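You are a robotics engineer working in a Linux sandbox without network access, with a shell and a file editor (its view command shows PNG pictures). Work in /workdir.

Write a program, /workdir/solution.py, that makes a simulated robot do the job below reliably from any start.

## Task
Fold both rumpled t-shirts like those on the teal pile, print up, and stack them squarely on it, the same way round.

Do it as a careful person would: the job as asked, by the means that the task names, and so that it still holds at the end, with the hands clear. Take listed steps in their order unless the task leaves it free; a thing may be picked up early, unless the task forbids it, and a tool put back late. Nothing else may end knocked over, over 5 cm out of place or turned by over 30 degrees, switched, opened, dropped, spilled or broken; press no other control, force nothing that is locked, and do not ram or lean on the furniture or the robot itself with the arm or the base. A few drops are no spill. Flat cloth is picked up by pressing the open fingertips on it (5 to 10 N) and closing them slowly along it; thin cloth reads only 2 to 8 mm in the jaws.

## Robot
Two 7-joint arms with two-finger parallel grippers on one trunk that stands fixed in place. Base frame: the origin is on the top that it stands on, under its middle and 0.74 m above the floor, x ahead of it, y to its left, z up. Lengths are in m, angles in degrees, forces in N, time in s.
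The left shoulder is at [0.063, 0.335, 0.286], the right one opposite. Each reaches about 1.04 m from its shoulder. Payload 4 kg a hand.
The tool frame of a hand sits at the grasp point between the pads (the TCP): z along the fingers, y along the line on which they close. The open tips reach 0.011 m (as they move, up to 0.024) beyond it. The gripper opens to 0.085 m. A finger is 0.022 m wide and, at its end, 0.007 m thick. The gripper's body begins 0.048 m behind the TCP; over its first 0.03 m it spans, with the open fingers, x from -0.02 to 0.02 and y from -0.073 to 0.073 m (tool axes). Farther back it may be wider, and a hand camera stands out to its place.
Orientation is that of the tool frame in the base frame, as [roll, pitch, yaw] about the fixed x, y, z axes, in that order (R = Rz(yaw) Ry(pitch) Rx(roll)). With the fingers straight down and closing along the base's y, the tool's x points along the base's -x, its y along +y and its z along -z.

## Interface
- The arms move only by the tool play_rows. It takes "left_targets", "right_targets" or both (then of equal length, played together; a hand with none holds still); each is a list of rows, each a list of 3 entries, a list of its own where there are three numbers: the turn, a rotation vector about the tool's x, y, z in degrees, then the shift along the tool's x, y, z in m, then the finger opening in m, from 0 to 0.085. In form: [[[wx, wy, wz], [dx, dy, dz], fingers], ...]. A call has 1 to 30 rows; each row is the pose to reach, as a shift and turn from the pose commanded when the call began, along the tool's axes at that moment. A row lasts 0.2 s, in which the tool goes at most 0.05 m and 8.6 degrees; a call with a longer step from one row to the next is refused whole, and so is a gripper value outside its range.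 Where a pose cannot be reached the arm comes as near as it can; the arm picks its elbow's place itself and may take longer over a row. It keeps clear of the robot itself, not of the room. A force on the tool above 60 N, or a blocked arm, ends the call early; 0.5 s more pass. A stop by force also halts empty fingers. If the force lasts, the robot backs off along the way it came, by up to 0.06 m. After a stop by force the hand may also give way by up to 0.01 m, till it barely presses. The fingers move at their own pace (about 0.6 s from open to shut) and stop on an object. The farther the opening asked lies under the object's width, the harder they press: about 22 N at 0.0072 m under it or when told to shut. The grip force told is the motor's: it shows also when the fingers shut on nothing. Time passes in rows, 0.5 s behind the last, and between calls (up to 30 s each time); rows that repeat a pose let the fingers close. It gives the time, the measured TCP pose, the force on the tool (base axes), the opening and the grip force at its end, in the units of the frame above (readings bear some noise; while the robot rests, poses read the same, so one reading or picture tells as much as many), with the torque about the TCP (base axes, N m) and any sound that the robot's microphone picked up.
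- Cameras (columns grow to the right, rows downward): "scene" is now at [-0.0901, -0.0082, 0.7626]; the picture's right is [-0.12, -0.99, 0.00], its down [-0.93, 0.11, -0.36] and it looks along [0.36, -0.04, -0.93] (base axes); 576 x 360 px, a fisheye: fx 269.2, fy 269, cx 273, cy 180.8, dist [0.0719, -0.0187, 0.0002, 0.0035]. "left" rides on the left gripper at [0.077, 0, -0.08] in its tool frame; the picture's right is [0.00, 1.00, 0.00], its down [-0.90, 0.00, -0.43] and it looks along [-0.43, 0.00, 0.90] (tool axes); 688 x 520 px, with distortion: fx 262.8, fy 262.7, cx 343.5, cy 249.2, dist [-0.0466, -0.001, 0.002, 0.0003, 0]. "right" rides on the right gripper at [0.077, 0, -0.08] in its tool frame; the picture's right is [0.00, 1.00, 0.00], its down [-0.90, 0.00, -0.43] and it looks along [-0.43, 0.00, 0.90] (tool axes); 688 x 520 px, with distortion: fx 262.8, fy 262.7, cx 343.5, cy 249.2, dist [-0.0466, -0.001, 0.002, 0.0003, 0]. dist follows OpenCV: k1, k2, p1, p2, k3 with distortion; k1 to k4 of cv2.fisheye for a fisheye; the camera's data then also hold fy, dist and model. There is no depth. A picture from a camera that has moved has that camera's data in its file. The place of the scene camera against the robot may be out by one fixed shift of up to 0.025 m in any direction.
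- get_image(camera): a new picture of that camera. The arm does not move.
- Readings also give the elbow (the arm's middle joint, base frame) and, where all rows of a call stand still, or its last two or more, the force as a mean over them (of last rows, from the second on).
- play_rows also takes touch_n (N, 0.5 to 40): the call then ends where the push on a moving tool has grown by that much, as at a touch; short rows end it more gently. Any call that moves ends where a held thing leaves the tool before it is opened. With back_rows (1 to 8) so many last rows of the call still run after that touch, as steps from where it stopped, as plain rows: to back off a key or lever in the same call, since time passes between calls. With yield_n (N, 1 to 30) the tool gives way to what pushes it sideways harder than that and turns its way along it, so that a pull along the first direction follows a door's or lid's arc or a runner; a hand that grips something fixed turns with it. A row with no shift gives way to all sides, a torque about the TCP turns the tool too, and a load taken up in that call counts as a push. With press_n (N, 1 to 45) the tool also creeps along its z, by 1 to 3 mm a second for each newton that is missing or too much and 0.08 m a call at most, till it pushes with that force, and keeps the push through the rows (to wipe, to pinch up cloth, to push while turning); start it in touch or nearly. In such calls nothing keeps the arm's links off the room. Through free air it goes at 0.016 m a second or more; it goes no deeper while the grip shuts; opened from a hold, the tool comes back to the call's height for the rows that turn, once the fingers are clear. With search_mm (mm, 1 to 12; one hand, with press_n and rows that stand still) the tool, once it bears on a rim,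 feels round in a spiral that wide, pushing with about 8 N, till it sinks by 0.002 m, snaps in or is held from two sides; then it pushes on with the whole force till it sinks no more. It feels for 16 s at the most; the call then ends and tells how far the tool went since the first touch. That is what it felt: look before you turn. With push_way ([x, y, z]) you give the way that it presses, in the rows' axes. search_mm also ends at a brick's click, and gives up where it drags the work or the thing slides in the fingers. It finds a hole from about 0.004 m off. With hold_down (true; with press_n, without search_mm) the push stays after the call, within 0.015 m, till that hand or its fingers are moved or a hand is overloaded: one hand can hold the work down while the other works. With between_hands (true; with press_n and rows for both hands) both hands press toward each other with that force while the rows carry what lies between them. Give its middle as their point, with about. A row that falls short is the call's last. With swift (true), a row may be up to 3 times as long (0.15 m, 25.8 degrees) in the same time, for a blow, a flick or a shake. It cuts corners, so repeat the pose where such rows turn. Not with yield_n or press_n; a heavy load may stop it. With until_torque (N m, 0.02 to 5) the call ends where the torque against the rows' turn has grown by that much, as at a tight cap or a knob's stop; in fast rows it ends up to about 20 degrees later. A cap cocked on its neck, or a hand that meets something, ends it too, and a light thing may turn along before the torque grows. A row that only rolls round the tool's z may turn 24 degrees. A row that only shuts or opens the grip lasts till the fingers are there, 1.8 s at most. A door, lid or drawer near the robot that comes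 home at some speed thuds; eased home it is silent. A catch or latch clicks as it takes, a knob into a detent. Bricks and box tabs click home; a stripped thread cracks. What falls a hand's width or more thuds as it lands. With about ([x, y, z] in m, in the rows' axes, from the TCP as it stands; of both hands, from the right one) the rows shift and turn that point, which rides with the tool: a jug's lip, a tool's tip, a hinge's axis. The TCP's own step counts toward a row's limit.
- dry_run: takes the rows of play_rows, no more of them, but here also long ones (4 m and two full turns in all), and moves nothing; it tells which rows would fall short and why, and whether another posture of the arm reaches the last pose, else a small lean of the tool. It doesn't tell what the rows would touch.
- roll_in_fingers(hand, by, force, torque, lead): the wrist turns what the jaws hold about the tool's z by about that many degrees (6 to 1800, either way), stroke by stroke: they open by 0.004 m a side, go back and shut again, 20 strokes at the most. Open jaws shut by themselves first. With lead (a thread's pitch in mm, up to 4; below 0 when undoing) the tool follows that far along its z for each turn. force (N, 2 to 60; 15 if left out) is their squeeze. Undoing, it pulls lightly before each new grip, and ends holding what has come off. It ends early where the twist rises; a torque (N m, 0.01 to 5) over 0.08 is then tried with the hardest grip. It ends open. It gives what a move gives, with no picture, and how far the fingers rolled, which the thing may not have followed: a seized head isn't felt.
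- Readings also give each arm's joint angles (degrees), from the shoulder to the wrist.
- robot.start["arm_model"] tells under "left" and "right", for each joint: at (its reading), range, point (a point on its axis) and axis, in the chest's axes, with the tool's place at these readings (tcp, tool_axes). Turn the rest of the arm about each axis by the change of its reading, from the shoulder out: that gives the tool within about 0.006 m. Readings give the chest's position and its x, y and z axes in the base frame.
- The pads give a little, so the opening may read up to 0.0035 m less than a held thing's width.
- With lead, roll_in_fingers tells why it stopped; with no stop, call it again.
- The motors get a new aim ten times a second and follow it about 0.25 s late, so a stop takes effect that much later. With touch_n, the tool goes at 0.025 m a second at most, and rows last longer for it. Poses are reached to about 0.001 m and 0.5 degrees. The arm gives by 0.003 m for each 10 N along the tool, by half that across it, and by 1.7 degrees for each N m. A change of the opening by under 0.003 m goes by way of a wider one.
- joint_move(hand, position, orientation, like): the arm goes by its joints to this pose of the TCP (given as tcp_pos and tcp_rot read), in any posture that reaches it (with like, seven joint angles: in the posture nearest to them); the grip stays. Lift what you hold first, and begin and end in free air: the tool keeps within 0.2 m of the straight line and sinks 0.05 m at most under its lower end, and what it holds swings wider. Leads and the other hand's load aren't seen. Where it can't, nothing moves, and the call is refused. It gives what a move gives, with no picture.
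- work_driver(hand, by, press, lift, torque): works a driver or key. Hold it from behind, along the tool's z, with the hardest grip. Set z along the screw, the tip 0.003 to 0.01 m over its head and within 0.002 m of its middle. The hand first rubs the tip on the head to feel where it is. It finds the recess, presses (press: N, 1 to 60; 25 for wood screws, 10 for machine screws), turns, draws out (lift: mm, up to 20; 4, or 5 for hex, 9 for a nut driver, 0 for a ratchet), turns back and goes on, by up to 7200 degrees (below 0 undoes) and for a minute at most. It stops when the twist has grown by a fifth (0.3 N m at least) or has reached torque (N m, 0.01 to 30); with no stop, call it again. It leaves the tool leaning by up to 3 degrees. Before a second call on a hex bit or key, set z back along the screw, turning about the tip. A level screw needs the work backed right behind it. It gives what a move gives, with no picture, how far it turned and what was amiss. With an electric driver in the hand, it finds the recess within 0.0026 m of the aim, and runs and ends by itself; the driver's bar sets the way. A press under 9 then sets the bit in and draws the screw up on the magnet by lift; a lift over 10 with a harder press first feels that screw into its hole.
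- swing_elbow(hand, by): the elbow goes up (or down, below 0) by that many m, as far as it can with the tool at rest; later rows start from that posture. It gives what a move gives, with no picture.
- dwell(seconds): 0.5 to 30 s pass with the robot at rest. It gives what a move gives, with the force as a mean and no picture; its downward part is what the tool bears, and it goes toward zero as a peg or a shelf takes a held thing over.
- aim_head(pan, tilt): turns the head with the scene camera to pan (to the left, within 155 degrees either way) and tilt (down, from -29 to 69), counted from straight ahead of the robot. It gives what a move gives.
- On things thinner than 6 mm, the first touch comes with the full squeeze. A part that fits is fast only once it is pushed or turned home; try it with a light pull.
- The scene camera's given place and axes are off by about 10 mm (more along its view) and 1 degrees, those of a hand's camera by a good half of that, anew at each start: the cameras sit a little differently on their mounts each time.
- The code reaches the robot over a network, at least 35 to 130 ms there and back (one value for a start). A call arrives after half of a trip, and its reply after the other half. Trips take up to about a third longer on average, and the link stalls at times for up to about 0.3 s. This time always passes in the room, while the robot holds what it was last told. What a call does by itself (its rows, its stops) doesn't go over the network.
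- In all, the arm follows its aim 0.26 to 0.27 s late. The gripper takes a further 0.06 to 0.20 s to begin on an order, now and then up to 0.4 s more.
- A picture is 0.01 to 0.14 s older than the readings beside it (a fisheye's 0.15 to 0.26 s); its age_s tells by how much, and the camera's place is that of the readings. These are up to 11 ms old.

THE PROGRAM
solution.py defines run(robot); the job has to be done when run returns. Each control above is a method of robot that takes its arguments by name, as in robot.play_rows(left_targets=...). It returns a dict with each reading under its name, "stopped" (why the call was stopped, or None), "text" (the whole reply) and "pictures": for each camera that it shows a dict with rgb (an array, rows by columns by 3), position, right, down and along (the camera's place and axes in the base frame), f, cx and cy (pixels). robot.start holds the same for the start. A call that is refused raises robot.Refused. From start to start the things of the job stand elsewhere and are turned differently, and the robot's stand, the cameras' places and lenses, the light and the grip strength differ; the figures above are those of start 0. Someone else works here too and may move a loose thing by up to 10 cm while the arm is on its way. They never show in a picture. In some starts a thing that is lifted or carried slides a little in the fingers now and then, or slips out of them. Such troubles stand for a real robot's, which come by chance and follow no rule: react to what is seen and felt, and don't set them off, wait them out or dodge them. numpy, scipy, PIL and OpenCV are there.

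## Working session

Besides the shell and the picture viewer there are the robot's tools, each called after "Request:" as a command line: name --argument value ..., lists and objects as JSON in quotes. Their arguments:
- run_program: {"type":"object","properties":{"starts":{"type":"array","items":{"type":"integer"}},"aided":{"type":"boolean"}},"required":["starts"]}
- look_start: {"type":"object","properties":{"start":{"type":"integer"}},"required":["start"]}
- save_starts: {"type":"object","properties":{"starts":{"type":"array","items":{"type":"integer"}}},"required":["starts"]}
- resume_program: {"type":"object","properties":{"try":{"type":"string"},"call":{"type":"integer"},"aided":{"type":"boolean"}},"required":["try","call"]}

Start 0 reads:
t: 0.0
left_tcp_pos: [0.5435, -0.0008, 0.3209]
left_tcp_rot: [180.0, 0.0, 180.0]
left_wrist_force: [-0.1, -0.3, 0.1]
left_torque: [-0.02, 0.01, -0.02]
left_gripper_width: 0.0852
left_finger_force: 0.0
left_joint angles: [28.0, 41.4, -16.7, 44.9, 11.0, 94.8, 140.2]
left_elbow: [0.3101, 0.2046, 0.6013]
right_tcp_pos: [0.5506, -0.4736, 0.2619]
right_tcp_rot: [-180.0, 0.0, 180.0]
right_wrist_force: [0.2, 0.2, -0.6]
right_torque: [-0.01, 0.01, -0.02]
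right_gripper_width: 0.0855
right_finger_force: 0.0
right_joint angles: [11.5, 35.1, 50.3, 76.6, -26.7, 80.3, -142.1]
right_elbow: [0.3032, -0.2866, 0.6243]
chest position: [0.0001, 0.0001, 0.2856]
chest axes: [[1.0, 0.0, 0.0], [0.0, 1.0, 0.0], [0.0, 0.0, 1.0]]
head pan, tilt: [-6.7, 68.8]
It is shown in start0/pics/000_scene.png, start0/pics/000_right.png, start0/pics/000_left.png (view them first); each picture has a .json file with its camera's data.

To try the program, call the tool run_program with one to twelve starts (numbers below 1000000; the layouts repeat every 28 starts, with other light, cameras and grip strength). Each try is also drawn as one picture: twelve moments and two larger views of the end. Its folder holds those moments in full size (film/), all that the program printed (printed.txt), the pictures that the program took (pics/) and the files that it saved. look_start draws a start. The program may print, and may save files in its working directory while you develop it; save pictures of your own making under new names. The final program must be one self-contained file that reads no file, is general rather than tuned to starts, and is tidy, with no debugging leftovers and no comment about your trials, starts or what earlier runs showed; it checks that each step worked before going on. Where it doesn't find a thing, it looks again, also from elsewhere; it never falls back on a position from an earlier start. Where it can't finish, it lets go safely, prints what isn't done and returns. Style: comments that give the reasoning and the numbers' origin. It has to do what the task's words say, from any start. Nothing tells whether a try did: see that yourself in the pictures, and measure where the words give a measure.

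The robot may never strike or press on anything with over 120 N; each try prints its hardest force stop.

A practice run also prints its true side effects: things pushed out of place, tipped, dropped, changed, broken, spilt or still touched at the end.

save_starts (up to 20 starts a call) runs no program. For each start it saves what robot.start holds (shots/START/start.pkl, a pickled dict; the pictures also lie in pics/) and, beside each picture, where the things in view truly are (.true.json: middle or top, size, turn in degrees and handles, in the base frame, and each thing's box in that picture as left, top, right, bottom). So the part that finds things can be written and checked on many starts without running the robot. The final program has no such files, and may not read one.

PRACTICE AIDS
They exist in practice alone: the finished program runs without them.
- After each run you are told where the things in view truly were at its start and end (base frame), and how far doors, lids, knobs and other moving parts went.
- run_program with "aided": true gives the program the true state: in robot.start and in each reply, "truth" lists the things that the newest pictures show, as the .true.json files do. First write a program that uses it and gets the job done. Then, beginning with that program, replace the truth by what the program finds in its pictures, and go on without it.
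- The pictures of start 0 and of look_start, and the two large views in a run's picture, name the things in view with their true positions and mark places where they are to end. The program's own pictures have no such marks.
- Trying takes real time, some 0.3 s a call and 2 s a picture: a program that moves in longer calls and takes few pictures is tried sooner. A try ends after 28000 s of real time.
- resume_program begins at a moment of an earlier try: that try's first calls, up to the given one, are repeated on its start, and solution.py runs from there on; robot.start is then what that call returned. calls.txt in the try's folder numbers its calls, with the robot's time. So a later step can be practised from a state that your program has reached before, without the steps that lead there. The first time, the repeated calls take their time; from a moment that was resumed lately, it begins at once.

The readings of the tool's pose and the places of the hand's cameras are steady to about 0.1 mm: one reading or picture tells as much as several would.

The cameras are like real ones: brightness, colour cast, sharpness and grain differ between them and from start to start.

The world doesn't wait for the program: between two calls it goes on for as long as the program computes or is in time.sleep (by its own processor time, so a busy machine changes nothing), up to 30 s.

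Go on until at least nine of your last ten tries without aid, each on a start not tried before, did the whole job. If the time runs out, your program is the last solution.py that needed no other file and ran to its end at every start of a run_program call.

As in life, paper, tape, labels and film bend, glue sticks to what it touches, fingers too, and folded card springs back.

```bash
cd /workdir; ls -laR . | head -50; cat start0/pics/*.json; nproc; free -g; python3 -c "import sys, numpy, scipy, cv2; print(sys.version, numpy.__version__, scipy.__version__, cv2.__version__)"
```

```text
.:
total 16
drwxr-xr-x  4 agent agent 4096 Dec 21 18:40 .
drwxr-xr-x 22 root  root  4096 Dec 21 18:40 ..
drwxr-xr-x  2 agent agent 4096 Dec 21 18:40 pics
drwxr-xr-x  3 agent agent 4096 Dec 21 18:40 start0

./pics:
total 8
drwxr-xr-x 2 agent agent 4096 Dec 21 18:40 .
drwxr-xr-x 4 agent agent 4096 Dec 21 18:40 ..

./start0:
total 12
drwxr-xr-x 3 agent agent 4096 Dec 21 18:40 .
drwxr-xr-x 4 agent agent 4096 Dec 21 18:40 ..
drwxr-xr-x 2 agent agent 4096 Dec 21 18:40 pics

./start0/pics:
total 1040
drwxr-xr-x 2 agent agent   4096 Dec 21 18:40 .
drwxr-xr-x 3 agent agent   4096 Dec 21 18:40 ..
-rw-r--r-- 1 agent agent    270 Jan  1  1970 000_left.json
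-rw-r--r-- 1 agent agent 380479 Jan  1  1970 000_left.png
-rw-r--r-- 1 agent agent    273 Jan  1  1970 000_right.json
-rw-r--r-- 1 agent agent 373648 Jan  1  1970 000_right.png
-rw-r--r-- 1 agent agent    276 Jan  1  1970 000_scene.json
-rw-r--r-- 1 agent agent 285038 Jan  1  1970 000_scene.png
{"position": [0.4664, -0.0009, 0.4013], "right": [0.0006, 1.0, 0.0014], "down": [0.9023, -0.0012, 0.431], "along": [0.431, 0.001, -0.9023], "f": 262.8, "cx": 343.5, "cy": 249.2, "fy": 262.7, "dist": [-0.0466, -0.001, 0.002, 0.0003, 0], "model": "radial", "age_s": 0.126}{"position": [0.4736, -0.4729, 0.3412], "right": [0.0012, 1.0, 0.0016], "down": [0.9024, -0.0018, 0.4308], "along": [0.4308, 0.0009, -0.9024], "f": 262.8, "cx": 343.5, "cy": 249.2, "fy": 262.7, "dist": [-0.0466, -0.001, 0.002, 0.0003, 0], "model": "radial", "age_s": 0.129}{"position": [-0.0901, -0.0082, 0.7626], "right": [-0.1167, -0.9932, 0.0], "down": [-0.9257, 0.1088, -0.3624], "along": [0.3599, -0.0423, -0.932], "f": 269.2, "cx": 273.0, "cy": 180.8, "fy": 269.0, "dist": [0.0719, -0.0187, 0.0002, 0.0035], "model": "fisheye", "age_s": 0.214}2
               total        used        free      shared  buff/cache   available
Mem:               3           0           3           0           0           3
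Swap:              0           0           0
3.13.15 (main, Aug  5 2026, 12:25:43) [GCC 15.3.0] 2.3.5 1.16.1 4.12.0
```

View /workdir/start0/pics/000_scene.png

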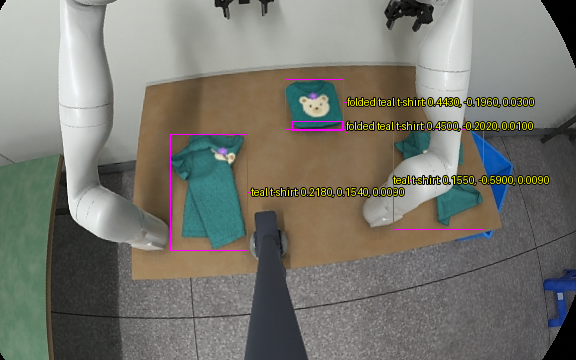

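View /workdir/start0/pics/000_left.png

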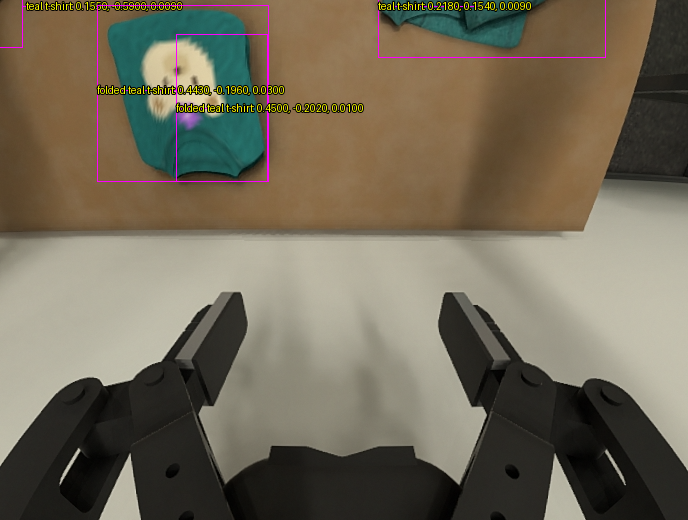

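View /workdir/start0/pics/000_right.png

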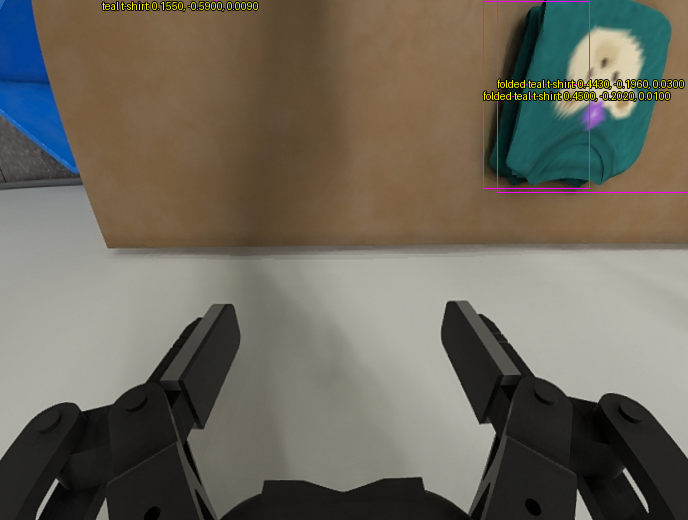

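Request:
save_starts --starts '[0,1,2,3,4,5,6,7,8,9,10,11,12,13]'

```text
shots/0: start.pkl, pics/000_scene.true.json, pics/000_right.true.json, pics/000_left.true.json
shots/1: start.pkl, pics/000_scene.true.json, pics/000_right.true.json, pics/000_left.true.json
shots/2: start.pkl, pics/000_scene.true.json, pics/000_right.true.json, pics/000_left.true.json
shots/3: start.pkl, pics/000_scene.true.json, pics/000_right.true.json, pics/000_left.true.json
shots/4: start.pkl, pics/000_scene.true.json, pics/000_right.true.json, pics/000_left.true.json
shots/5: start.pkl, pics/000_scene.true.json, pics/000_right.true.json, pics/000_left.true.json
shots/6: start.pkl, pics/000_scene.true.json, pics/000_right.true.json, pics/000_left.true.json
shots/7: start.pkl, pics/000_scene.true.json, pics/000_right.true.json, pics/000_left.true.json
shots/8: start.pkl, pics/000_scene.true.json, pics/000_right.true.json, pics/000_left.true.json
shots/9: start.pkl, pics/000_scene.true.json, pics/000_right.true.json, pics/000_left.true.json
shots/10: start.pkl, pics/000_scene.true.json, pics/000_right.true.json, pics/000_left.true.json
shots/11: start.pkl, pics/000_scene.true.json, pics/000_right.true.json, pics/000_left.true.json
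shots/12: start.pkl, pics/000_scene.true.json, pics/000_right.true.json, pics/000_left.true.json
shots/13: start.pkl, pics/000_scene.true.json, pics/000_right.true.json, pics/000_left.true.json
```

Request:
look_start --start 1

```text
t: 0.0
left_tcp_pos: [0.3754, 0.0214, 0.2733]
left_tcp_rot: [-180.0, 0.0, -180.0]
left_wrist_force: [0.3, 0.4, 0.6]
left_torque: [-0.01, -0.02, -0.01]
left_gripper_width: 0.0853
left_finger_force: 0.0
left_joint angles: [26.1, 22.1, -26.1, 87.8, 10.0, 72.4, 126.5]
left_elbow: [0.2042, 0.2654, 0.6784]
right_tcp_pos: [0.5479, -0.4991, 0.2627]
right_tcp_rot: [180.0, 0.0, 180.0]
right_wrist_force: [0.1, -0.2, -0.1]
right_torque: [0.01, -0.03, -0.01]
right_gripper_width: 0.0855
right_finger_force: 0.0
right_joint angles: [8.0, 35.6, 49.8, 75.4, -26.8, 80.9, -139.6]
right_elbow: [0.3061, -0.3028, 0.6251]
chest position: [0.0001, -0.0001, 0.2859]
chest axes: [[1.0, 0.0, 0.0], [0.0, 1.0, 0.0], [0.0, 0.0, 1.0]]
head pan, tilt: [-39.3, 60.8]
pictures: runs/002_start1/pics/000_scene.png, runs/002_start1/pics/000_right.png, runs/002_start1/pics/000_left.png
```

```bash
cd /workdir; ls shots/0 shots/0/pics; cat shots/0/pics/*.true.json; python3 -c "
import pickle
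s=pickle.load(open('shots/0/start.pkl','rb'))
for k,v in s.items():
    if k=='pictures':
        for c,p in v.items(): print(c,{a:(b if a!='rgb' else b.shape) for a,b in p.items()})
    else: print(k,repr(v))
"
```

```text
shots/0:
pics
start.pkl

shots/0/pics:
000_left.json
000_left.png
000_left.true.json
000_right.json
000_right.png
000_right.true.json
000_scene.json
000_scene.png
000_scene.true.json
{"time_s": 0.0, "things": [{"name": "teal t-shirt", "centre": [0.218, 0.154, 0.009], "corners": [[0.048, 0.247, 0.002], [0.034, 0.06, 0.015], [0.344, 0.043, 0.001], [0.374, 0.221, 0.003]], "top_z": 0.043, "box": [378, -89, 605, 57]}, {"name": "teal t-shirt", "centre": [0.155, -0.59, 0.009], "corners": [[0.282, -0.447, 0.007], [-0.001, -0.527, 0.007], [0.035, -0.744, 0.006], [0.27, -0.73, 0.002]], "top_z": 0.038, "box": [-35, -33, 22, 47]}, {"name": "folded teal t-shirt", "centre": [0.443, -0.196, 0.03], "size": [0.18, 0.199, 0.02], "yaw": -89.0, "tilt": 0, "foot_top_z": [0.02, 0.041], "box": [97, 5, 268, 181]}, {"name": "folded teal t-shirt", "centre": [0.45, -0.202, 0.01], "size": [0.18, 0.199, 0.02], "yaw": -91.0, "tilt": 0, "foot_top_z": [-0.002, 0.022], "box": [176, 34, 267, 181]}]}{"time_s": 0.0, "things": [{"name": "teal t-shirt", "centre": [0.218, 0.154, 0.009], "corners": [[0.048, 0.247, 0.002], [0.034, 0.06, 0.015], [0.344, 0.043, 0.001], [0.374, 0.221, 0.003]], "top_z": 0.043}, {"name": "teal t-shirt", "centre": [0.155, -0.59, 0.009], "corners": [[0.282, -0.447, 0.007], [-0.001, -0.527, 0.007], [0.035, -0.744, 0.006], [0.27, -0.73, 0.002]], "top_z": 0.038, "box": [102, -89, 333, -22]}, {"name": "folded teal t-shirt", "centre": [0.443, -0.196, 0.03], "size": [0.18, 0.199, 0.02], "yaw": -89.0, "tilt": 0, "foot_top_z": [0.02, 0.041], "box": [497, -19, 693, 192]},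 {"name": "folded teal t-shirt", "centre": [0.45, -0.202, 0.01], "size": [0.18, 0.199, 0.02], "yaw": -91.0, "tilt": 0, "foot_top_z": [-0.002, 0.022], "box": [483, 1, 589, 188]}]}{"time_s": 0.0, "things": [{"name": "teal t-shirt", "centre": [0.218, 0.154, 0.009], "corners": [[0.048, 0.247, 0.002], [0.034, 0.06, 0.015], [0.344, 0.043, 0.001], [0.374, 0.221, 0.003]], "top_z": 0.043, "box": [170, 134, 247, 250]}, {"name": "teal t-shirt", "centre": [0.155, -0.59, 0.009], "corners": [[0.282, -0.447, 0.007], [-0.001, -0.527, 0.007], [0.035, -0.744, 0.006], [0.27, -0.73, 0.002]], "top_z": 0.038, "box": [393, 129, 483, 229]}, {"name": "folded teal t-shirt", "centre": [0.443, -0.196, 0.03], "size": [0.18, 0.199, 0.02], "yaw": -89.0, "tilt": 0, "foot_top_z": [0.02, 0.041], "box": [285, 79, 343, 129]}, {"name": "folded teal t-shirt", "centre": [0.45, -0.202, 0.01], "size": [0.18, 0.199, 0.02], "yaw": -91.0, "tilt": 0, "foot_top_z": [-0.002, 0.022], "box": [292, 121, 342, 130]}]}stopped None
text 't: 0.0\nleft_tcp_pos: [0.5435, -0.0008, 0.3209]\nleft_tcp_rot: [180.0, 0.0, 180.0]\nleft_wrist_force: [-0.1, -0.3, 0.1]\nleft_torque: [-0.02, 0.01, -0.02]\nleft_gripper_width: 0.0852\nleft_finger_force: 0.0\nleft_joint angles: [28.0, 41.4, -16.7, 44.9, 11.0, 94.8, 140.2]\nleft_elbow: [0.3101, 0.2046, 0.6013]\nright_tcp_pos: [0.5506, -0.4736, 0.2619]\nright_tcp_rot: [-180.0, 0.0, 180.0]\nright_wrist_force: [0.2, 0.2, -0.6]\nright_torque: [-0.01, 0.01, -0.02]\nright_gripper_width: 0.0855\nright_finger_force: 0.0\nright_joint angles: [11.5, 35.1, 50.3, 76.6, -26.7, 80.3, -142.1]\nright_elbow: [0.3032, -0.2866, 0.6243]\nchest position: [0.0001, 0.0001, 0.2856]\nchest axes: [[1.0, 0.0, 0.0], [0.0, 1.0, 0.0], [0.0, 0.0, 1.0]]\nhead pan, tilt: [-6.7, 68.8]'
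t 0.0
left_tcp_pos [0.5435, -0.0008, 0.3209]
left_tcp_rot [180.0, 0.0, 180.0]
left_wrist_force [-0.1, -0.3, 0.1]
left_torque [-0.02, 0.01, -0.02]
left_gripper_width 0.0852
left_finger_force 0.0
left_joint angles [28.0, 41.4, -16.7, 44.9, 11.0, 94.8, 140.2]
left_elbow [0.3101, 0.2046, 0.6013]
right_tcp_pos [0.5506, -0.4736, 0.2619]
right_tcp_rot [-180.0, 0.0, 180.0]
right_wrist_force [0.2, 0.2, -0.6]
right_torque [-0.01, 0.01, -0.02]
right_gripper_width 0.0855
right_finger_force 0.0
right_joint angles [11.5, 35.1, 50.3, 76.6, -26.7, 80.3, -142.1]
right_elbow [0.3032, -0.2866, 0.6243]
chest position [0.0001, 0.0001, 0.2856]
chest axes [[1.0, 0.0, 0.0], [0.0, 1.0, 0.0], [0.0, 0.0, 1.0]]
head pan, tilt [-6.7, 68.8]
scene {'position': array([-0.0901, -0.0082,  0.7626]), 'right': array([-0.1167, -0.9932,  0.    ]), 'down': array([-0.9257,  0.1088, -0.3624]), 'along': array([ 0.3599, -0.0423, -0.932 ]), 'f': 269.2, 'cx': 273.0, 'cy': 180.8, 'fy': 269.0, 'dist': array([ 0.0719, -0.0187,  0.0002,  0.0035]), 'model': 'fisheye', 'age_s': 0.214, 'rgb': (360, 576, 3)}
right {'position': array([ 0.4736, -0.4729,  0.3412]), 'right': array([0.0012, 1.    , 0.0016]), 'down': array([ 0.9024, -0.0018,  0.4308]), 'along': array([ 4.308e-01,  9.000e-04, -9.024e-01]), 'f': 262.8, 'cx': 343.5, 'cy': 249.2, 'fy': 262.7, 'dist': array([-0.0466, -0.001 ,  0.002 ,  0.0003,  0.    ]), 'model': 'radial', 'age_s': 0.129, 'rgb': (520, 688, 3)}
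left {'position': array([ 0.4664, -0.0009,  0.4013]), 'right': array([6.0e-04, 1.0e+00, 1.4e-03]), 'down': array([ 0.9023, -0.0012,  0.431 ]), 'along': array([ 0.431 ,  0.001 , -0.9023]), 'f': 262.8, 'cx': 343.5, 'cy': 249.2, 'fy': 262.7, 'dist': array([-0.0466, -0.001 ,  0.002 ,  0.0003,  0.    ]), 'model': 'radial', 'age_s': 0.126, 'rgb': (520, 688, 3)}
arm_model {'left': {'at': [28.03, 41.41, -16.74, 44.88, 11.02, 94.84, 140.18], 'range': [[-175.0, 175.0], [-126.0, 126.0], [-175.0, 175.0], [2.0, 145.0], [-175.0, 175.0], [-117.0, 117.0], [-175.0, 175.0]], 'point': [[0.06, 0.33, -0.1283], [0.0625, 0.3347, 0.0], [0.1883, 0.275, 0.1578], [0.3071, 0.2048, 0.3168], [0.4625, 0.0671, 0.3357], [0.5435, -0.0006, 0.3446], [0.5434, -0.0008, 0.1772]], 'axis': [[0.0, 0.0, -1.0], [0.47, 0.8827, 0.0], [0.5838, -0.3109, 0.75], [0.6408, 0.7437, -0.1906], [0.7655, -0.6379, 0.0845], [0.6402, 0.7682, -0.0001], [0.0001, -0.0003, -1.0]], 'slides': [False, False, False, False, False, False, False], 'tcp': [0.5434, -0.0008, 0.0351], 'tool_axes': [[-1.0, -0.0002, -0.0001], [-0.0002, 1.0, -0.0003], [0.0001, -0.0003, -1.0]]}, 'right': {'at': [11.5, 35.12, 50.26, 76.6, -26.67, 80.31, -142.14], 'range': [[-175.0, 175.0], [-126.0, 126.0], [-175.0, 175.0], [2.0, 145.0], [-175.0, 175.0], [-117.0, 117.0], [-175.0, 175.0]], 'point': [[0.06, -0.33, -0.1283], [0.0611, -0.3353, 0.0], [0.1809, -0.3174, 0.1721], [0.3026, -0.2885, 0.3414], [0.468, -0.4098, 0.3035], [0.5505, -0.4737, 0.2857], [0.5507, -0.4736, 0.1183]], 'axis': [[0.0, 0.0, 1.0], [-0.1994, 0.9799, 0.0], [-0.5637, -0.1147, -0.818], [0.4889, 0.7519, -0.4423], [-0.7783, 0.605, 0.1681], [0.6137, 0.7895, 0.0001], [-0.0002, 0.0, 1.0]], 'slides': [False, False, False, False, False, False, False], 'tcp': [0.5507, -0.4736, -0.0238], 'tool_axes': [[-1.0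, 0.0, -0.0002], [0.0, 1.0, 0.0], [0.0002, 0.0, -1.0]]}}
```

Request:
save_starts --starts '[14,15,16,17,18,19,20,21,22,23,24,25,26,27]'

```text
shots/14: start.pkl, pics/000_scene.true.json, pics/000_right.true.json, pics/000_left.true.json
shots/15: start.pkl, pics/000_scene.true.json, pics/000_right.true.json, pics/000_left.true.json
shots/16: start.pkl, pics/000_scene.true.json, pics/000_right.true.json, pics/000_left.true.json
shots/17: start.pkl, pics/000_scene.true.json, pics/000_right.true.json, pics/000_left.true.json
shots/18: start.pkl, pics/000_scene.true.json, pics/000_right.true.json, pics/000_left.true.json
shots/19: start.pkl, pics/000_scene.true.json, pics/000_right.true.json, pics/000_left.true.json
shots/20: start.pkl, pics/000_scene.true.json, pics/000_right.true.json, pics/000_left.true.json
shots/21: start.pkl, pics/000_scene.true.json, pics/000_right.true.json, pics/000_left.true.json
shots/22: start.pkl, pics/000_scene.true.json, pics/000_right.true.json, pics/000_left.true.json
shots/23: start.pkl, pics/000_scene.true.json, pics/000_right.true.json, pics/000_left.true.json
shots/24: start.pkl, pics/000_scene.true.json, pics/000_right.true.json, pics/000_left.true.json
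shots/25: start.pkl, pics/000_scene.true.json, pics/000_right.true.json, pics/000_left.true.json
shots/26: start.pkl, pics/000_scene.true.json, pics/000_right.true.json, pics/000_left.true.json
shots/27: start.pkl, pics/000_scene.true.json, pics/000_right.true.json, pics/000_left.true.json
```

```bash
cd /workdir; mkdir -p dev; cat > dev/sheet.py <<'E'
import pickle, numpy as np, cv2, json
ims=[]
for i in range(28):
    s=pickle.load(open(f'shots/{i}/start.pkl','rb'))
    im=s['pictures']['scene']['rgb'][:,:,::-1].copy()
    cv2.putText(im,str(i),(5,25),0,0.9,(0,255,255),2)
    ims.append(im)
    th=json.load(open(f'shots/{i}/pics/000_scene.true.json'))['things']
    print(i,s['head pan, tilt'],s['left_tcp_pos'],s['right_tcp_pos'],s['pictures']['scene']['position'])
    for t in th: print('    ',{k:v for k,v in t.items() if k not in('box',)})
for k in range(0,28,9):
    a=ims[k:k+9]
    while len(a)<9:a.append(np.zeros_like(ims[0]))
    cv2.imwrite(f'dev/sheet{k//9}.png',np.vstack([np.hstack(a[r*3:r*3+3]) for r in range(3)]))
E
python3 dev/sheet.py
```

```text
0 [-6.7, 68.8] [0.5435, -0.0008, 0.3209] [0.5506, -0.4736, 0.2619] [-0.0901 -0.0082  0.7626]
     {'name': 'teal t-shirt', 'centre': [0.218, 0.154, 0.009], 'corners': [[0.048, 0.247, 0.002], [0.034, 0.06, 0.015], [0.344, 0.043, 0.001], [0.374, 0.221, 0.003]], 'top_z': 0.043}
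     {'name': 'teal t-shirt', 'centre': [0.155, -0.59, 0.009], 'corners': [[0.282, -0.447, 0.007], [-0.001, -0.527, 0.007], [0.035, -0.744, 0.006], [0.27, -0.73, 0.002]], 'top_z': 0.038}
     {'name': 'folded teal t-shirt', 'centre': [0.443, -0.196, 0.03], 'size': [0.18, 0.199, 0.02], 'yaw': -89.0, 'tilt': 0, 'foot_top_z': [0.02, 0.041]}
     {'name': 'folded teal t-shirt', 'centre': [0.45, -0.202, 0.01], 'size': [0.18, 0.199, 0.02], 'yaw': -91.0, 'tilt': 0, 'foot_top_z': [-0.002, 0.022]}
1 [-39.3, 60.8] [0.3754, 0.0214, 0.2733] [0.5479, -0.4991, 0.2627] [-0.0941 -0.054   0.7734]
     {'name': 'teal t-shirt', 'centre': [0.234, 0.151, 0.009], 'corners': [[0.071, 0.256, 0.002], [0.044, 0.072, 0.015], [0.351, 0.031, 0.001], [0.395, 0.206, 0.003]], 'top_z': 0.043}
     {'name': 'teal t-shirt', 'centre': [0.213, -0.562, 0.009], 'corners': [[0.336, -0.416, 0.007], [0.055, -0.503, 0.007], [0.096, -0.719, 0.006], [0.331, -0.699, 0.002]], 'top_z': 0.038}
     {'name': 'folded teal t-shirt', 'centre': [0.443, -0.196, 0.03], 'size': [0.18, 0.199, 0.02], 'yaw': -89.0, 'tilt': 0, 'foot_top_z': [0.02, 0.041]}
     {'name': 'folded teal t-shirt', 'centre': [0.45, -0.202, 0.01], 'size': [0.18, 0.199, 0.02], 'yaw': -91.0, 'tilt': 0, 'foot_top_z': [-0.002, 0.022]}
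2 [-45.4, 68.8] [0.5421, 0.0373, 0.3207] [0.4895, -0.5345, 0.3283] [-0.1105 -0.0501  0.7626]
     {'name': 'teal t-shirt', 'centre': [0.246, 0.122, 0.009], 'corners': [[0.373, 0.235, 0.004], [0.055, 0.155, 0.002], [0.102, -0.026, 0.015], [0.401, 0.056, 0.001]], 'top_z': 0.042}
     {'name': 'teal t-shirt', 'centre': [0.145, -0.534, 0.009], 'corners': [[0.252, -0.376, 0.007], [-0.018, -0.491, 0.007], [0.045, -0.702, 0.006], [0.277, -0.658, 0.002]], 'top_z': 0.038}
     {'name': 'folded teal t-shirt', 'centre': [0.443, -0.196, 0.03], 'size': [0.18, 0.199, 0.02], 'yaw': -89.0, 'tilt': 0, 'foot_top_z': [0.02, 0.041]}
     {'name': 'folded teal t-shirt', 'centre': [0.45, -0.202, 0.01], 'size': [0.18, 0.199, 0.02], 'yaw': -91.0, 'tilt': 0, 'foot_top_z': [-0.002, 0.022]}
3 [-32.3, 68.8] [0.5425, 0.0319, 0.3125] [0.4742, -0.5234, 0.3434] [-0.1005 -0.0376  0.7626]
     {'name': 'teal t-shirt', 'centre': [0.197, 0.192, 0.009], 'corners': [[0.346, 0.275, 0.003], [0.018, 0.266, 0.002], [0.024, 0.079, 0.015], [0.334, 0.095, 0.001]], 'top_z': 0.042}
     {'name': 'teal t-shirt', 'centre': [0.186, -0.525, 0.009], 'corners': [[0.252, -0.346, 0.007], [0.018, -0.523, 0.007], [0.131, -0.712, 0.006], [0.345, -0.613, 0.002]], 'top_z': 0.038}
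     {'name': 'folded teal t-shirt', 'centre': [0.443, -0.196, 0.03], 'size': [0.18, 0.199, 0.02], 'yaw': -89.0, 'tilt': 0, 'foot_top_z': [0.02, 0.041]}
     {'name': 'folded teal t-shirt', 'centre': [0.45, -0.202, 0.01], 'size': [0.18, 0.199, 0.02], 'yaw': -91.0, 'tilt': 0, 'foot_top_z': [-0.002, 0.022]}
4 [-33.6, 57.6] [0.5431, 0.0188, 0.3211] [0.4403, -0.4458, 0.3153] [-0.0844 -0.0502  0.7783]
     {'name': 'teal t-shirt', 'centre': [0.214, 0.194, 0.009], 'corners': [[0.359, 0.283, 0.004], [0.033, 0.261, 0.002], [0.046, 0.074, 0.015], [0.355, 0.102, 0.001]], 'top_z': 0.043}
     {'name': 'teal t-shirt', 'centre': [0.212, -0.519, 0.009], 'corners': [[0.27, -0.337, 0.007], [0.043, -0.525, 0.007], [0.164, -0.709, 0.006], [0.374, -0.601, 0.002]], 'top_z': 0.038}
     {'name': 'folded teal t-shirt', 'centre': [0.443, -0.196, 0.03], 'size': [0.18, 0.199, 0.02], 'yaw': -89.0, 'tilt': 0, 'foot_top_z': [0.02, 0.041]}
     {'name': 'folded teal t-shirt', 'centre': [0.45, -0.202, 0.01], 'size': [0.18, 0.199, 0.02], 'yaw': -91.0, 'tilt': 0, 'foot_top_z': [-0.002, 0.022]}
5 [-1.8, 63.7] [0.4473, 0.1069, 0.2817] [0.5037, -0.2788, 0.2775] [-0.0799 -0.0026  0.7693]
     {'name': 'teal t-shirt', 'centre': [0.172, 0.197, 0.009], 'corners': [[0.307, 0.301, 0.003], [-0.016, 0.245, 0.002], [0.017, 0.061, 0.015], [0.322, 0.121, 0.001]], 'top_z': 0.042}
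     {'name': 'teal t-shirt', 'centre': [0.147, -0.52, 0.009], 'corners': [[0.215, -0.341, 0.007], [-0.021, -0.517, 0.007], [0.09, -0.707, 0.006], [0.305, -0.61, 0.002]], 'top_z': 0.038}
     {'name': 'folded teal t-shirt', 'centre': [0.443, -0.146, 0.03], 'size': [0.18, 0.199, 0.02], 'yaw': -89.0, 'tilt': 0, 'foot_top_z': [0.02, 0.041]}
     {'name': 'folded teal t-shirt', 'centre': [0.45, -0.152, 0.01], 'size': [0.18, 0.199, 0.02], 'yaw': -91.0, 'tilt': 0, 'foot_top_z': [-0.002, 0.022]}
6 [-34.4, 54.0] [0.5421, -0.0381, 0.2854] [0.4091, -0.358, 0.2749] [-0.0803 -0.0547  0.7843]
     {'name': 'teal t-shirt', 'centre': [0.245, 0.189, 0.009], 'corners': [[0.37, 0.304, 0.003], [0.054, 0.22, 0.002], [0.103, 0.039, 0.015], [0.401, 0.126, 0.001]], 'top_z': 0.042}
     {'name': 'teal t-shirt', 'centre': [0.243, -0.555, 0.009], 'corners': [[0.318, -0.38, 0.007], [0.074, -0.545, 0.007], [0.177, -0.74, 0.006], [0.396, -0.652, 0.002]], 'top_z': 0.038}
     {'name': 'folded teal t-shirt', 'centre': [0.443, -0.196, 0.03], 'size': [0.18, 0.199, 0.02], 'yaw': -89.0, 'tilt': 0, 'foot_top_z': [0.02, 0.041]}
     {'name': 'folded teal t-shirt', 'centre': [0.45, -0.202, 0.01], 'size': [0.18, 0.199, 0.02], 'yaw': -91.0, 'tilt': 0, 'foot_top_z': [-0.002, 0.022]}
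7 [-33.8, 63.7] [0.3687, 0.0751, 0.3388] [0.5608, -0.4026, 0.244] [-0.0934 -0.0446  0.7693]
     {'name': 'teal t-shirt', 'centre': [0.232, 0.163, 0.009], 'corners': [[0.374, 0.257, 0.003], [0.048, 0.225, 0.002], [0.067, 0.039, 0.015], [0.375, 0.076, 0.001]], 'top_z': 0.043}
     {'name': 'teal t-shirt', 'centre': [0.197, -0.535, 0.009], 'corners': [[0.321, -0.389, 0.007], [0.039, -0.475, 0.007], [0.08, -0.692, 0.006], [0.315, -0.673, 0.002]], 'top_z': 0.038}
     {'name': 'folded teal t-shirt', 'centre': [0.443, -0.146, 0.03], 'size': [0.18, 0.199, 0.02], 'yaw': -89.0, 'tilt': 0, 'foot_top_z': [0.02, 0.041]}
     {'name': 'folded teal t-shirt', 'centre': [0.45, -0.152, 0.01], 'size': [0.18, 0.199, 0.02], 'yaw': -91.0, 'tilt': 0, 'foot_top_z': [-0.002, 0.022]}
8 [-24.0, 54.0] [0.5416, 0.0427, 0.2932] [0.5286, -0.4767, 0.2764] [-0.0718 -0.0393  0.7842]
     {'name': 'teal t-shirt', 'centre': [0.248, 0.141, 0.009], 'corners': [[0.079, 0.237, 0.002], [0.062, 0.051, 0.015], [0.372, 0.028, 0.001], [0.405, 0.206, 0.003]], 'top_z': 0.042}
     {'name': 'teal t-shirt', 'centre': [0.207, -0.59, 0.009], 'corners': [[0.263, -0.408, 0.007], [0.038, -0.598, 0.007], [0.161, -0.781, 0.006], [0.37, -0.67, 0.002]], 'top_z': 0.038}
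     {'name': 'folded teal t-shirt', 'centre': [0.443, -0.196, 0.03], 'size': [0.18, 0.199, 0.02], 'yaw': -89.0, 'tilt': 0, 'foot_top_z': [0.02, 0.041]}
     {'name': 'folded teal t-shirt', 'centre': [0.45, -0.202, 0.01], 'size': [0.18, 0.199, 0.02], 'yaw': -91.0, 'tilt': 0, 'foot_top_z': [-0.002, 0.022]}
9 [-8.9, 68.8] [0.3739, -0.0436, 0.2813] [0.4009, -0.4822, 0.3236] [-0.0904 -0.0109  0.7626]
     {'name': 'teal t-shirt', 'centre': [0.143, 0.201, 0.009], 'corners': [[0.277, 0.306, 0.003], [-0.045, 0.248, 0.002], [-0.011, 0.064, 0.015], [0.293, 0.126, 0.001]], 'top_z': 0.043}
     {'name': 'teal t-shirt', 'centre': [0.124, -0.584, 0.009], 'corners': [[0.265, -0.456, 0.007], [-0.024, -0.505, 0.007], [-0.012, -0.725, 0.006], [0.224, -0.736, 0.002]], 'top_z': 0.038}
     {'name': 'folded teal t-shirt', 'centre': [0.393, -0.196, 0.03], 'size': [0.18, 0.199, 0.02], 'yaw': -89.0, 'tilt': 0, 'foot_top_z': [0.02, 0.041]}
     {'name': 'folded teal t-shirt', 'centre': [0.4, -0.202, 0.01], 'size': [0.18, 0.199, 0.02], 'yaw': -91.0, 'tilt': 0, 'foot_top_z': [-0.002, 0.022]}
10 [-40.2, 62.0] [0.5417, -0.0431, 0.3471] [0.4112, -0.4021, 0.3119] [-0.0965 -0.0537  0.7716]
     {'name': 'teal t-shirt', 'centre': [0.181, 0.19, 0.009], 'corners': [[0.296, 0.315, 0.003], [-0.012, 0.205, 0.002], [0.051, 0.029, 0.015], [0.341, 0.14, 0.001]], 'top_z': 0.042}
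     {'name': 'teal t-shirt', 'centre': [0.216, -0.547, 0.009], 'corners': [[0.277, -0.366, 0.007], [0.048, -0.55, 0.007], [0.165, -0.736, 0.006], [0.377, -0.631, 0.002]], 'top_z': 0.038}
     {'name': 'folded teal t-shirt', 'centre': [0.443, -0.196, 0.03], 'size': [0.18, 0.199, 0.02], 'yaw': -89.0, 'tilt': 0, 'foot_top_z': [0.02, 0.041]}
     {'name': 'folded teal t-shirt', 'centre': [0.45, -0.202, 0.01], 'size': [0.18, 0.199, 0.02], 'yaw': -91.0, 'tilt': 0, 'foot_top_z': [-0.002, 0.022]}
11 [-45.1, 68.8] [0.5431, -0.014, 0.2902] [0.4715, -0.4436, 0.2779] [-0.1103 -0.0499  0.7626]
     {'name': 'teal t-shirt', 'centre': [0.244, 0.131, 0.009], 'corners': [[0.392, 0.215, 0.003], [0.065, 0.204, 0.002], [0.072, 0.018, 0.015], [0.382, 0.035, 0.001]], 'top_z': 0.043}
     {'name': 'teal t-shirt', 'centre': [0.188, -0.581, 0.009], 'corners': [[0.241, -0.398, 0.007], [0.019, -0.592, 0.007], [0.145, -0.772, 0.006], [0.352, -0.658, 0.002]], 'top_z': 0.038}
     {'name': 'folded teal t-shirt', 'centre': [0.443, -0.196, 0.03], 'size': [0.18, 0.199, 0.02], 'yaw': -89.0, 'tilt': 0, 'foot_top_z': [0.02, 0.041]}
     {'name': 'folded teal t-shirt', 'centre': [0.45, -0.202, 0.01], 'size': [0.18, 0.199, 0.02], 'yaw': -91.0, 'tilt': 0, 'foot_top_z': [-0.002, 0.022]}
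12 [-19.6, 53.9] [0.5425, 0.0302, 0.3012] [0.4231, -0.4628, 0.3342] [-0.0688 -0.0326  0.7843]
     {'name': 'teal t-shirt', 'centre': [0.26, 0.193, 0.009], 'corners': [[0.407, 0.28, 0.003], [0.08, 0.264, 0.002], [0.09, 0.077, 0.015], [0.4, 0.099, 0.001]], 'top_z': 0.043}
     {'name': 'teal t-shirt', 'centre': [0.241, -0.545, 0.009], 'corners': [[0.291, -0.361, 0.007], [0.073, -0.558, 0.007], [0.201, -0.737, 0.006], [0.406, -0.62, 0.002]], 'top_z': 0.038}
     {'name': 'folded teal t-shirt', 'centre': [0.443, -0.196, 0.03], 'size': [0.18, 0.199, 0.02], 'yaw': -89.0, 'tilt': 0, 'foot_top_z': [0.02, 0.041]}
     {'name': 'folded teal t-shirt', 'centre': [0.45, -0.202, 0.01], 'size': [0.18, 0.199, 0.02], 'yaw': -91.0, 'tilt': 0, 'foot_top_z': [-0.002, 0.022]}
13 [-29.8, 64.8] [0.5427, 0.0226, 0.2893] [0.4682, -0.5291, 0.2441] [-0.0924 -0.0387  0.7677]
     {'name': 'teal t-shirt', 'centre': [0.227, 0.201, 0.009], 'corners': [[0.37, 0.293, 0.003], [0.044, 0.265, 0.002], [0.06, 0.079, 0.015], [0.369, 0.112, 0.001]], 'top_z': 0.043}
     {'name': 'teal t-shirt', 'centre': [0.201, -0.51, 0.009], 'corners': [[0.276, -0.335, 0.007], [0.032, -0.499, 0.007], [0.134, -0.694, 0.006], [0.354, -0.608, 0.002]], 'top_z': 0.038}
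     {'name': 'folded teal t-shirt', 'centre': [0.443, -0.196, 0.03], 'size': [0.18, 0.199, 0.02], 'yaw': -89.0, 'tilt': 0, 'foot_top_z': [0.02, 0.041]}
     {'name': 'folded teal t-shirt', 'centre': [0.45, -0.202, 0.01], 'size': [0.18, 0.199, 0.02], 'yaw': -91.0, 'tilt': 0, 'foot_top_z': [-0.002, 0.022]}
14 [-5.9, 59.2] [0.3752, 0.0288, 0.2778] [0.5092, -0.5112, 0.2522] [-0.0724 -0.0091  0.7758]
     {'name': 'teal t-shirt', 'centre': [0.229, 0.203, 0.009], 'corners': [[0.367, 0.302, 0.003], [0.043, 0.257, 0.002], [0.069, 0.072, 0.015], [0.376, 0.122, 0.001]], 'top_z': 0.043}
     {'name': 'teal t-shirt', 'centre': [0.158, -0.559, 0.009], 'corners': [[0.231, -0.383, 0.007], [-0.011, -0.551, 0.007], [0.094, -0.744, 0.006], [0.312, -0.655, 0.002]], 'top_z': 0.038}
     {'name': 'folded teal t-shirt', 'centre': [0.443, -0.196, 0.03], 'size': [0.18, 0.199, 0.02], 'yaw': -89.0, 'tilt': 0, 'foot_top_z': [0.02, 0.041]}
     {'name': 'folded teal t-shirt', 'centre': [0.45, -0.202, 0.01], 'size': [0.18, 0.199, 0.02], 'yaw': -91.0, 'tilt': 0, 'foot_top_z': [-0.002, 0.022]}
15 [-9.5, 49.8] [0.5426, -0.0356, 0.2996] [0.5189, -0.4553, 0.2703] [-0.0583 -0.017   0.7916]
     {'name': 'teal t-shirt', 'centre': [0.208, 0.198, 0.009], 'corners': [[0.288, 0.348, 0.003], [0.017, 0.165, 0.002], [0.122, 0.01, 0.015], [0.376, 0.19, 0.001]], 'top_z': 0.042}
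     {'name': 'teal t-shirt', 'centre': [0.198, -0.513, 0.009], 'corners': [[0.277, -0.339, 0.007], [0.03, -0.499, 0.007], [0.128, -0.695, 0.006], [0.349, -0.613, 0.002]], 'top_z': 0.038}
     {'name': 'folded teal t-shirt', 'centre': [0.443, -0.196, 0.03], 'size': [0.18, 0.199, 0.02], 'yaw': -89.0, 'tilt': 0, 'foot_top_z': [0.02, 0.041]}
     {'name': 'folded teal t-shirt', 'centre': [0.45, -0.202, 0.01], 'size': [0.18, 0.199, 0.02], 'yaw': -91.0, 'tilt': 0, 'foot_top_z': [-0.002, 0.022]}
16 [-38.1, 68.8] [0.5404, 0.0568, 0.3139] [0.4533, -0.5162, 0.2679] [-0.1046 -0.0435  0.7626]
     {'name': 'teal t-shirt', 'centre': [0.202, 0.123, 0.009], 'corners': [[0.04, 0.23, 0.002], [0.011, 0.045, 0.015], [0.318, 0.002, 0.001], [0.363, 0.177, 0.003]], 'top_z': 0.043}
     {'name': 'teal t-shirt', 'centre': [0.148, -0.538, 0.009], 'corners': [[0.252, -0.378, 0.007], [-0.016, -0.499, 0.007], [0.051, -0.709, 0.006], [0.282, -0.66, 0.002]], 'top_z': 0.038}
     {'name': 'folded teal t-shirt', 'centre': [0.443, -0.196, 0.03], 'size': [0.18, 0.199, 0.02], 'yaw': -89.0, 'tilt': 0, 'foot_top_z': [0.02, 0.041]}
     {'name': 'folded teal t-shirt', 'centre': [0.45, -0.202, 0.01], 'size': [0.18, 0.199, 0.02], 'yaw': -91.0, 'tilt': 0, 'foot_top_z': [-0.002, 0.022]}
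17 [-20.1, 60.3] [0.543, 0.0213, 0.3368] [0.5326, -0.472, 0.2696] [-0.0791 -0.0296  0.7741]
     {'name': 'teal t-shirt', 'centre': [0.244, 0.206, 0.009], 'corners': [[0.324, 0.356, 0.003], [0.053, 0.172, 0.002], [0.159, 0.018, 0.015], [0.412, 0.198, 0.001]], 'top_z': 0.042}
     {'name': 'teal t-shirt', 'centre': [0.249, -0.577, 0.009], 'corners': [[0.384, -0.442, 0.007], [0.097, -0.505, 0.007], [0.12, -0.724, 0.006], [0.356, -0.724, 0.002]], 'top_z': 0.038}
     {'name': 'folded teal t-shirt', 'centre': [0.443, -0.196, 0.03], 'size': [0.18, 0.199, 0.02], 'yaw': -89.0, 'tilt': 0, 'foot_top_z': [0.02, 0.041]}
     {'name': 'folded teal t-shirt', 'centre': [0.45, -0.202, 0.01], 'size': [0.18, 0.199, 0.02], 'yaw': -91.0, 'tilt': 0, 'foot_top_z': [-0.002, 0.022]}
18 [-36.9, 59.9] [0.5428, -0.0149, 0.3305] [0.4094, -0.4751, 0.2761] [-0.0906 -0.0522  0.7748]
     {'name': 'teal t-shirt', 'centre': [0.247, 0.168, 0.009], 'corners': [[0.372, 0.283, 0.003], [0.056, 0.199, 0.002], [0.104, 0.019, 0.015], [0.403, 0.105, 0.001]], 'top_z': 0.043}
     {'name': 'teal t-shirt', 'centre': [0.163, -0.587, 0.009], 'corners': [[0.287, -0.442, 0.007], [0.006, -0.527, 0.007], [0.046, -0.743, 0.006], [0.281, -0.725, 0.002]], 'top_z': 0.038}
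     {'name': 'folded teal t-shirt', 'centre': [0.443, -0.196, 0.03], 'size': [0.18, 0.199, 0.02], 'yaw': -89.0, 'tilt': 0, 'foot_top_z': [0.02, 0.041]}
     {'name': 'folded teal t-shirt', 'centre': [0.45, -0.202, 0.01], 'size': [0.18, 0.199, 0.02], 'yaw': -91.0, 'tilt': 0, 'foot_top_z': [-0.002, 0.022]}
19 [-9.8, 68.8] [0.4578, 0.0436, 0.2649] [0.4068, -0.477, 0.3337] [-0.0906 -0.012   0.7626]
     {'name': 'teal t-shirt', 'centre': [0.193, 0.213, 0.009], 'corners': [[0.282, 0.358, 0.003], [0.001, 0.19, 0.002], [0.097, 0.03, 0.015], [0.36, 0.195, 0.001]], 'top_z': 0.043}
     {'name': 'teal t-shirt', 'centre': [0.156, -0.511, 0.009], 'corners': [[0.248, -0.343, 0.007], [-0.01, -0.484, 0.007], [0.073, -0.687, 0.006], [0.299, -0.622, 0.002]], 'top_z': 0.038}
     {'name': 'folded teal t-shirt', 'centre': [0.443, -0.196, 0.03], 'size': [0.18, 0.199, 0.02], 'yaw': -89.0, 'tilt': 0, 'foot_top_z': [0.02, 0.041]}
     {'name': 'folded teal t-shirt', 'centre': [0.45, -0.202, 0.01], 'size': [0.18, 0.199, 0.02], 'yaw': -91.0, 'tilt': 0, 'foot_top_z': [-0.002, 0.022]}
20 [-25.7, 68.8] [0.3759, -0.0152, 0.2584] [0.4188, -0.4524, 0.3292] [-0.0965 -0.0306  0.7626]
     {'name': 'teal t-shirt', 'centre': [0.242, 0.206, 0.009], 'corners': [[0.369, 0.319, 0.003], [0.051, 0.24, 0.002], [0.097, 0.059, 0.015], [0.397, 0.14, 0.001]], 'top_z': 0.043}
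     {'name': 'teal t-shirt', 'centre': [0.217, -0.566, 0.009], 'corners': [[0.333, -0.415, 0.007], [0.056, -0.514, 0.007], [0.108, -0.729, 0.006], [0.342, -0.698, 0.002]], 'top_z': 0.038}
     {'name': 'folded teal t-shirt', 'centre': [0.443, -0.196, 0.03], 'size': [0.18, 0.199, 0.02], 'yaw': -89.0, 'tilt': 0, 'foot_top_z': [0.02, 0.041]}
     {'name': 'folded teal t-shirt', 'centre': [0.45, -0.202, 0.01], 'size': [0.18, 0.199, 0.02], 'yaw': -91.0, 'tilt': 0, 'foot_top_z': [-0.002, 0.022]}
21 [-24.0, 68.8] [0.4579, 0.0407, 0.2616] [0.4185, -0.3471, 0.2966] [-0.0957 -0.0287  0.7626]
     {'name': 'teal t-shirt', 'centre': [0.243, 0.21, 0.009], 'corners': [[0.374, 0.317, 0.003], [0.054, 0.252, 0.002], [0.092, 0.069, 0.015], [0.395, 0.137, 0.001]], 'top_z': 0.042}
     {'name': 'teal t-shirt', 'centre': [0.161, -0.544, 0.009], 'corners': [[0.22, -0.362, 0.007], [-0.008, -0.548, 0.007], [0.112, -0.733, 0.006], [0.322, -0.626, 0.002]], 'top_z': 0.038}
     {'name': 'folded teal t-shirt', 'centre': [0.443, -0.196, 0.03], 'size': [0.18, 0.199, 0.02], 'yaw': -89.0, 'tilt': 0, 'foot_top_z': [0.02, 0.041]}
     {'name': 'folded teal t-shirt', 'centre': [0.45, -0.202, 0.01], 'size': [0.18, 0.199, 0.02], 'yaw': -91.0, 'tilt': 0, 'foot_top_z': [-0.002, 0.022]}
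22 [-42.8, 68.8] [0.3762, -0.0064, 0.2519] [0.448, -0.5108, 0.316] [-0.1083 -0.0479  0.7626]
     {'name': 'teal t-shirt', 'centre': [0.228, 0.166, 0.009], 'corners': [[0.345, 0.29, 0.003], [0.035, 0.184, 0.002], [0.096, 0.008, 0.015], [0.388, 0.114, 0.001]], 'top_z': 0.043}
     {'name': 'teal t-shirt', 'centre': [0.241, -0.592, 0.009], 'corners': [[0.371, -0.452, 0.007], [0.086, -0.526, 0.007], [0.117, -0.744, 0.006], [0.353, -0.735, 0.002]], 'top_z': 0.038}
     {'name': 'folded teal t-shirt', 'centre': [0.443, -0.196, 0.03], 'size': [0.18, 0.199, 0.02], 'yaw': -89.0, 'tilt': 0, 'foot_top_z': [0.02, 0.041]}
     {'name': 'folded teal t-shirt', 'centre': [0.45, -0.202, 0.01], 'size': [0.18, 0.199, 0.02], 'yaw': -91.0, 'tilt': 0, 'foot_top_z': [-0.002, 0.022]}
23 [-21.6, 68.8] [0.3764, 0.0061, 0.2761] [0.4299, -0.4163, 0.2861] [-0.0946 -0.026   0.7626]
     {'name': 'teal t-shirt', 'centre': [0.213, 0.174, 0.009], 'corners': [[0.345, 0.281, 0.003], [0.024, 0.218, 0.002], [0.061, 0.035, 0.015], [0.364, 0.101, 0.001]], 'top_z': 0.042}
     {'name': 'teal t-shirt', 'centre': [0.219, -0.564, 0.009], 'corners': [[0.364, -0.44, 0.007], [0.073, -0.48, 0.007], [0.079, -0.7, 0.006], [0.314, -0.718, 0.002]], 'top_z': 0.038}
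     {'name': 'folded teal t-shirt', 'centre': [0.443, -0.196, 0.03], 'size': [0.18, 0.199, 0.02], 'yaw': -89.0, 'tilt': 0, 'foot_top_z': [0.02, 0.041]}
     {'name': 'folded teal t-shirt', 'centre': [0.45, -0.202, 0.01], 'size': [0.18, 0.199, 0.02], 'yaw': -91.0, 'tilt': 0, 'foot_top_z': [-0.002, 0.022]}
24 [-10.7, 49.1] [0.5408, 0.0532, 0.3114] [0.4202, -0.4654, 0.2753] [-0.0578 -0.0194  0.7927]
     {'name': 'teal t-shirt', 'centre': [0.187, 0.213, 0.009], 'corners': [[0.291, 0.346, 0.004], [-0.007, 0.212, 0.002], [0.071, 0.042, 0.015], [0.351, 0.176, 0.001]], 'top_z': 0.042}
     {'name': 'teal t-shirt', 'centre': [0.184, -0.611, 0.009], 'corners': [[0.283, -0.448, 0.007], [0.019, -0.577, 0.007], [0.094, -0.784, 0.006], [0.323, -0.728, 0.002]], 'top_z': 0.038}
     {'name': 'folded teal t-shirt', 'centre': [0.443, -0.196, 0.03], 'size': [0.18, 0.199, 0.02], 'yaw': -89.0, 'tilt': 0, 'foot_top_z': [0.02, 0.041]}
     {'name': 'folded teal t-shirt', 'centre': [0.45, -0.202, 0.01], 'size': [0.18, 0.199, 0.02], 'yaw': -91.0, 'tilt': 0, 'foot_top_z': [-0.002, 0.022]}
25 [-17.3, 68.8] [0.376, 0.013, 0.2642] [0.3997, -0.3681, 0.3267] [-0.0928 -0.021   0.7626]
     {'name': 'teal t-shirt', 'centre': [0.252, 0.209, 0.009], 'corners': [[0.392, 0.304, 0.003], [0.067, 0.267, 0.002], [0.089, 0.082, 0.015], [0.397, 0.124, 0.001]], 'top_z': 0.043}
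     {'name': 'teal t-shirt', 'centre': [0.179, -0.592, 0.009], 'corners': [[0.23, -0.408, 0.007], [0.01, -0.604, 0.007], [0.138, -0.783, 0.006], [0.343, -0.668, 0.002]], 'top_z': 0.038}
     {'name': 'folded teal t-shirt', 'centre': [0.443, -0.196, 0.03], 'size': [0.18, 0.199, 0.02], 'yaw': -89.0, 'tilt': 0, 'foot_top_z': [0.02, 0.041]}
     {'name': 'folded teal t-shirt', 'centre': [0.45, -0.202, 0.01], 'size': [0.18, 0.199, 0.02], 'yaw': -91.0, 'tilt': 0, 'foot_top_z': [-0.002, 0.022]}
26 [-8.4, 57.8] [0.4404, 0.1322, 0.2787] [0.5016, -0.3076, 0.2481] [-0.0706 -0.0132  0.778 ]
     {'name': 'teal t-shirt', 'centre': [0.228, 0.173, 0.009], 'corners': [[0.328, 0.311, 0.003], [0.035, 0.165, 0.002], [0.119, -0.001, 0.015], [0.394, 0.143, 0.001]], 'top_z': 0.043}
     {'name': 'teal t-shirt', 'centre': [0.146, -0.528, 0.009], 'corners': [[0.257, -0.372, 0.007], [-0.016, -0.482, 0.007], [0.042, -0.694, 0.006], [0.275, -0.655, 0.002]], 'top_z': 0.038}
     {'name': 'folded teal t-shirt', 'centre': [0.443, -0.146, 0.03], 'size': [0.18, 0.199, 0.02], 'yaw': -89.0, 'tilt': 0, 'foot_top_z': [0.02, 0.041]}
     {'name': 'folded teal t-shirt', 'centre': [0.45, -0.152, 0.01], 'size': [0.18, 0.199, 0.02], 'yaw': -91.0, 'tilt': 0, 'foot_top_z': [-0.002, 0.022]}
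27 [-11.8, 55.4] [0.3761, 0.0104, 0.2487] [0.3912, -0.4524, 0.3262] [-0.0677 -0.0194  0.7818]
     {'name': 'teal t-shirt', 'centre': [0.204, 0.193, 0.009], 'corners': [[0.33, 0.306, 0.003], [0.013, 0.226, 0.002], [0.06, 0.045, 0.015], [0.359, 0.128, 0.001]], 'top_z': 0.043}
     {'name': 'teal t-shirt', 'centre': [0.224, -0.562, 0.009], 'corners': [[0.324, -0.399, 0.007], [0.059, -0.528, 0.007], [0.133, -0.735, 0.006], [0.363, -0.68, 0.002]], 'top_z': 0.038}
     {'name': 'folded teal t-shirt', 'centre': [0.443, -0.196, 0.03], 'size': [0.18, 0.199, 0.02], 'yaw': -89.0, 'tilt': 0, 'foot_top_z': [0.02, 0.041]}
     {'name': 'folded teal t-shirt', 'centre': [0.45, -0.202, 0.01], 'size': [0.18, 0.199, 0.02], 'yaw': -91.0, 'tilt': 0, 'foot_top_z': [-0.002, 0.022]}
```

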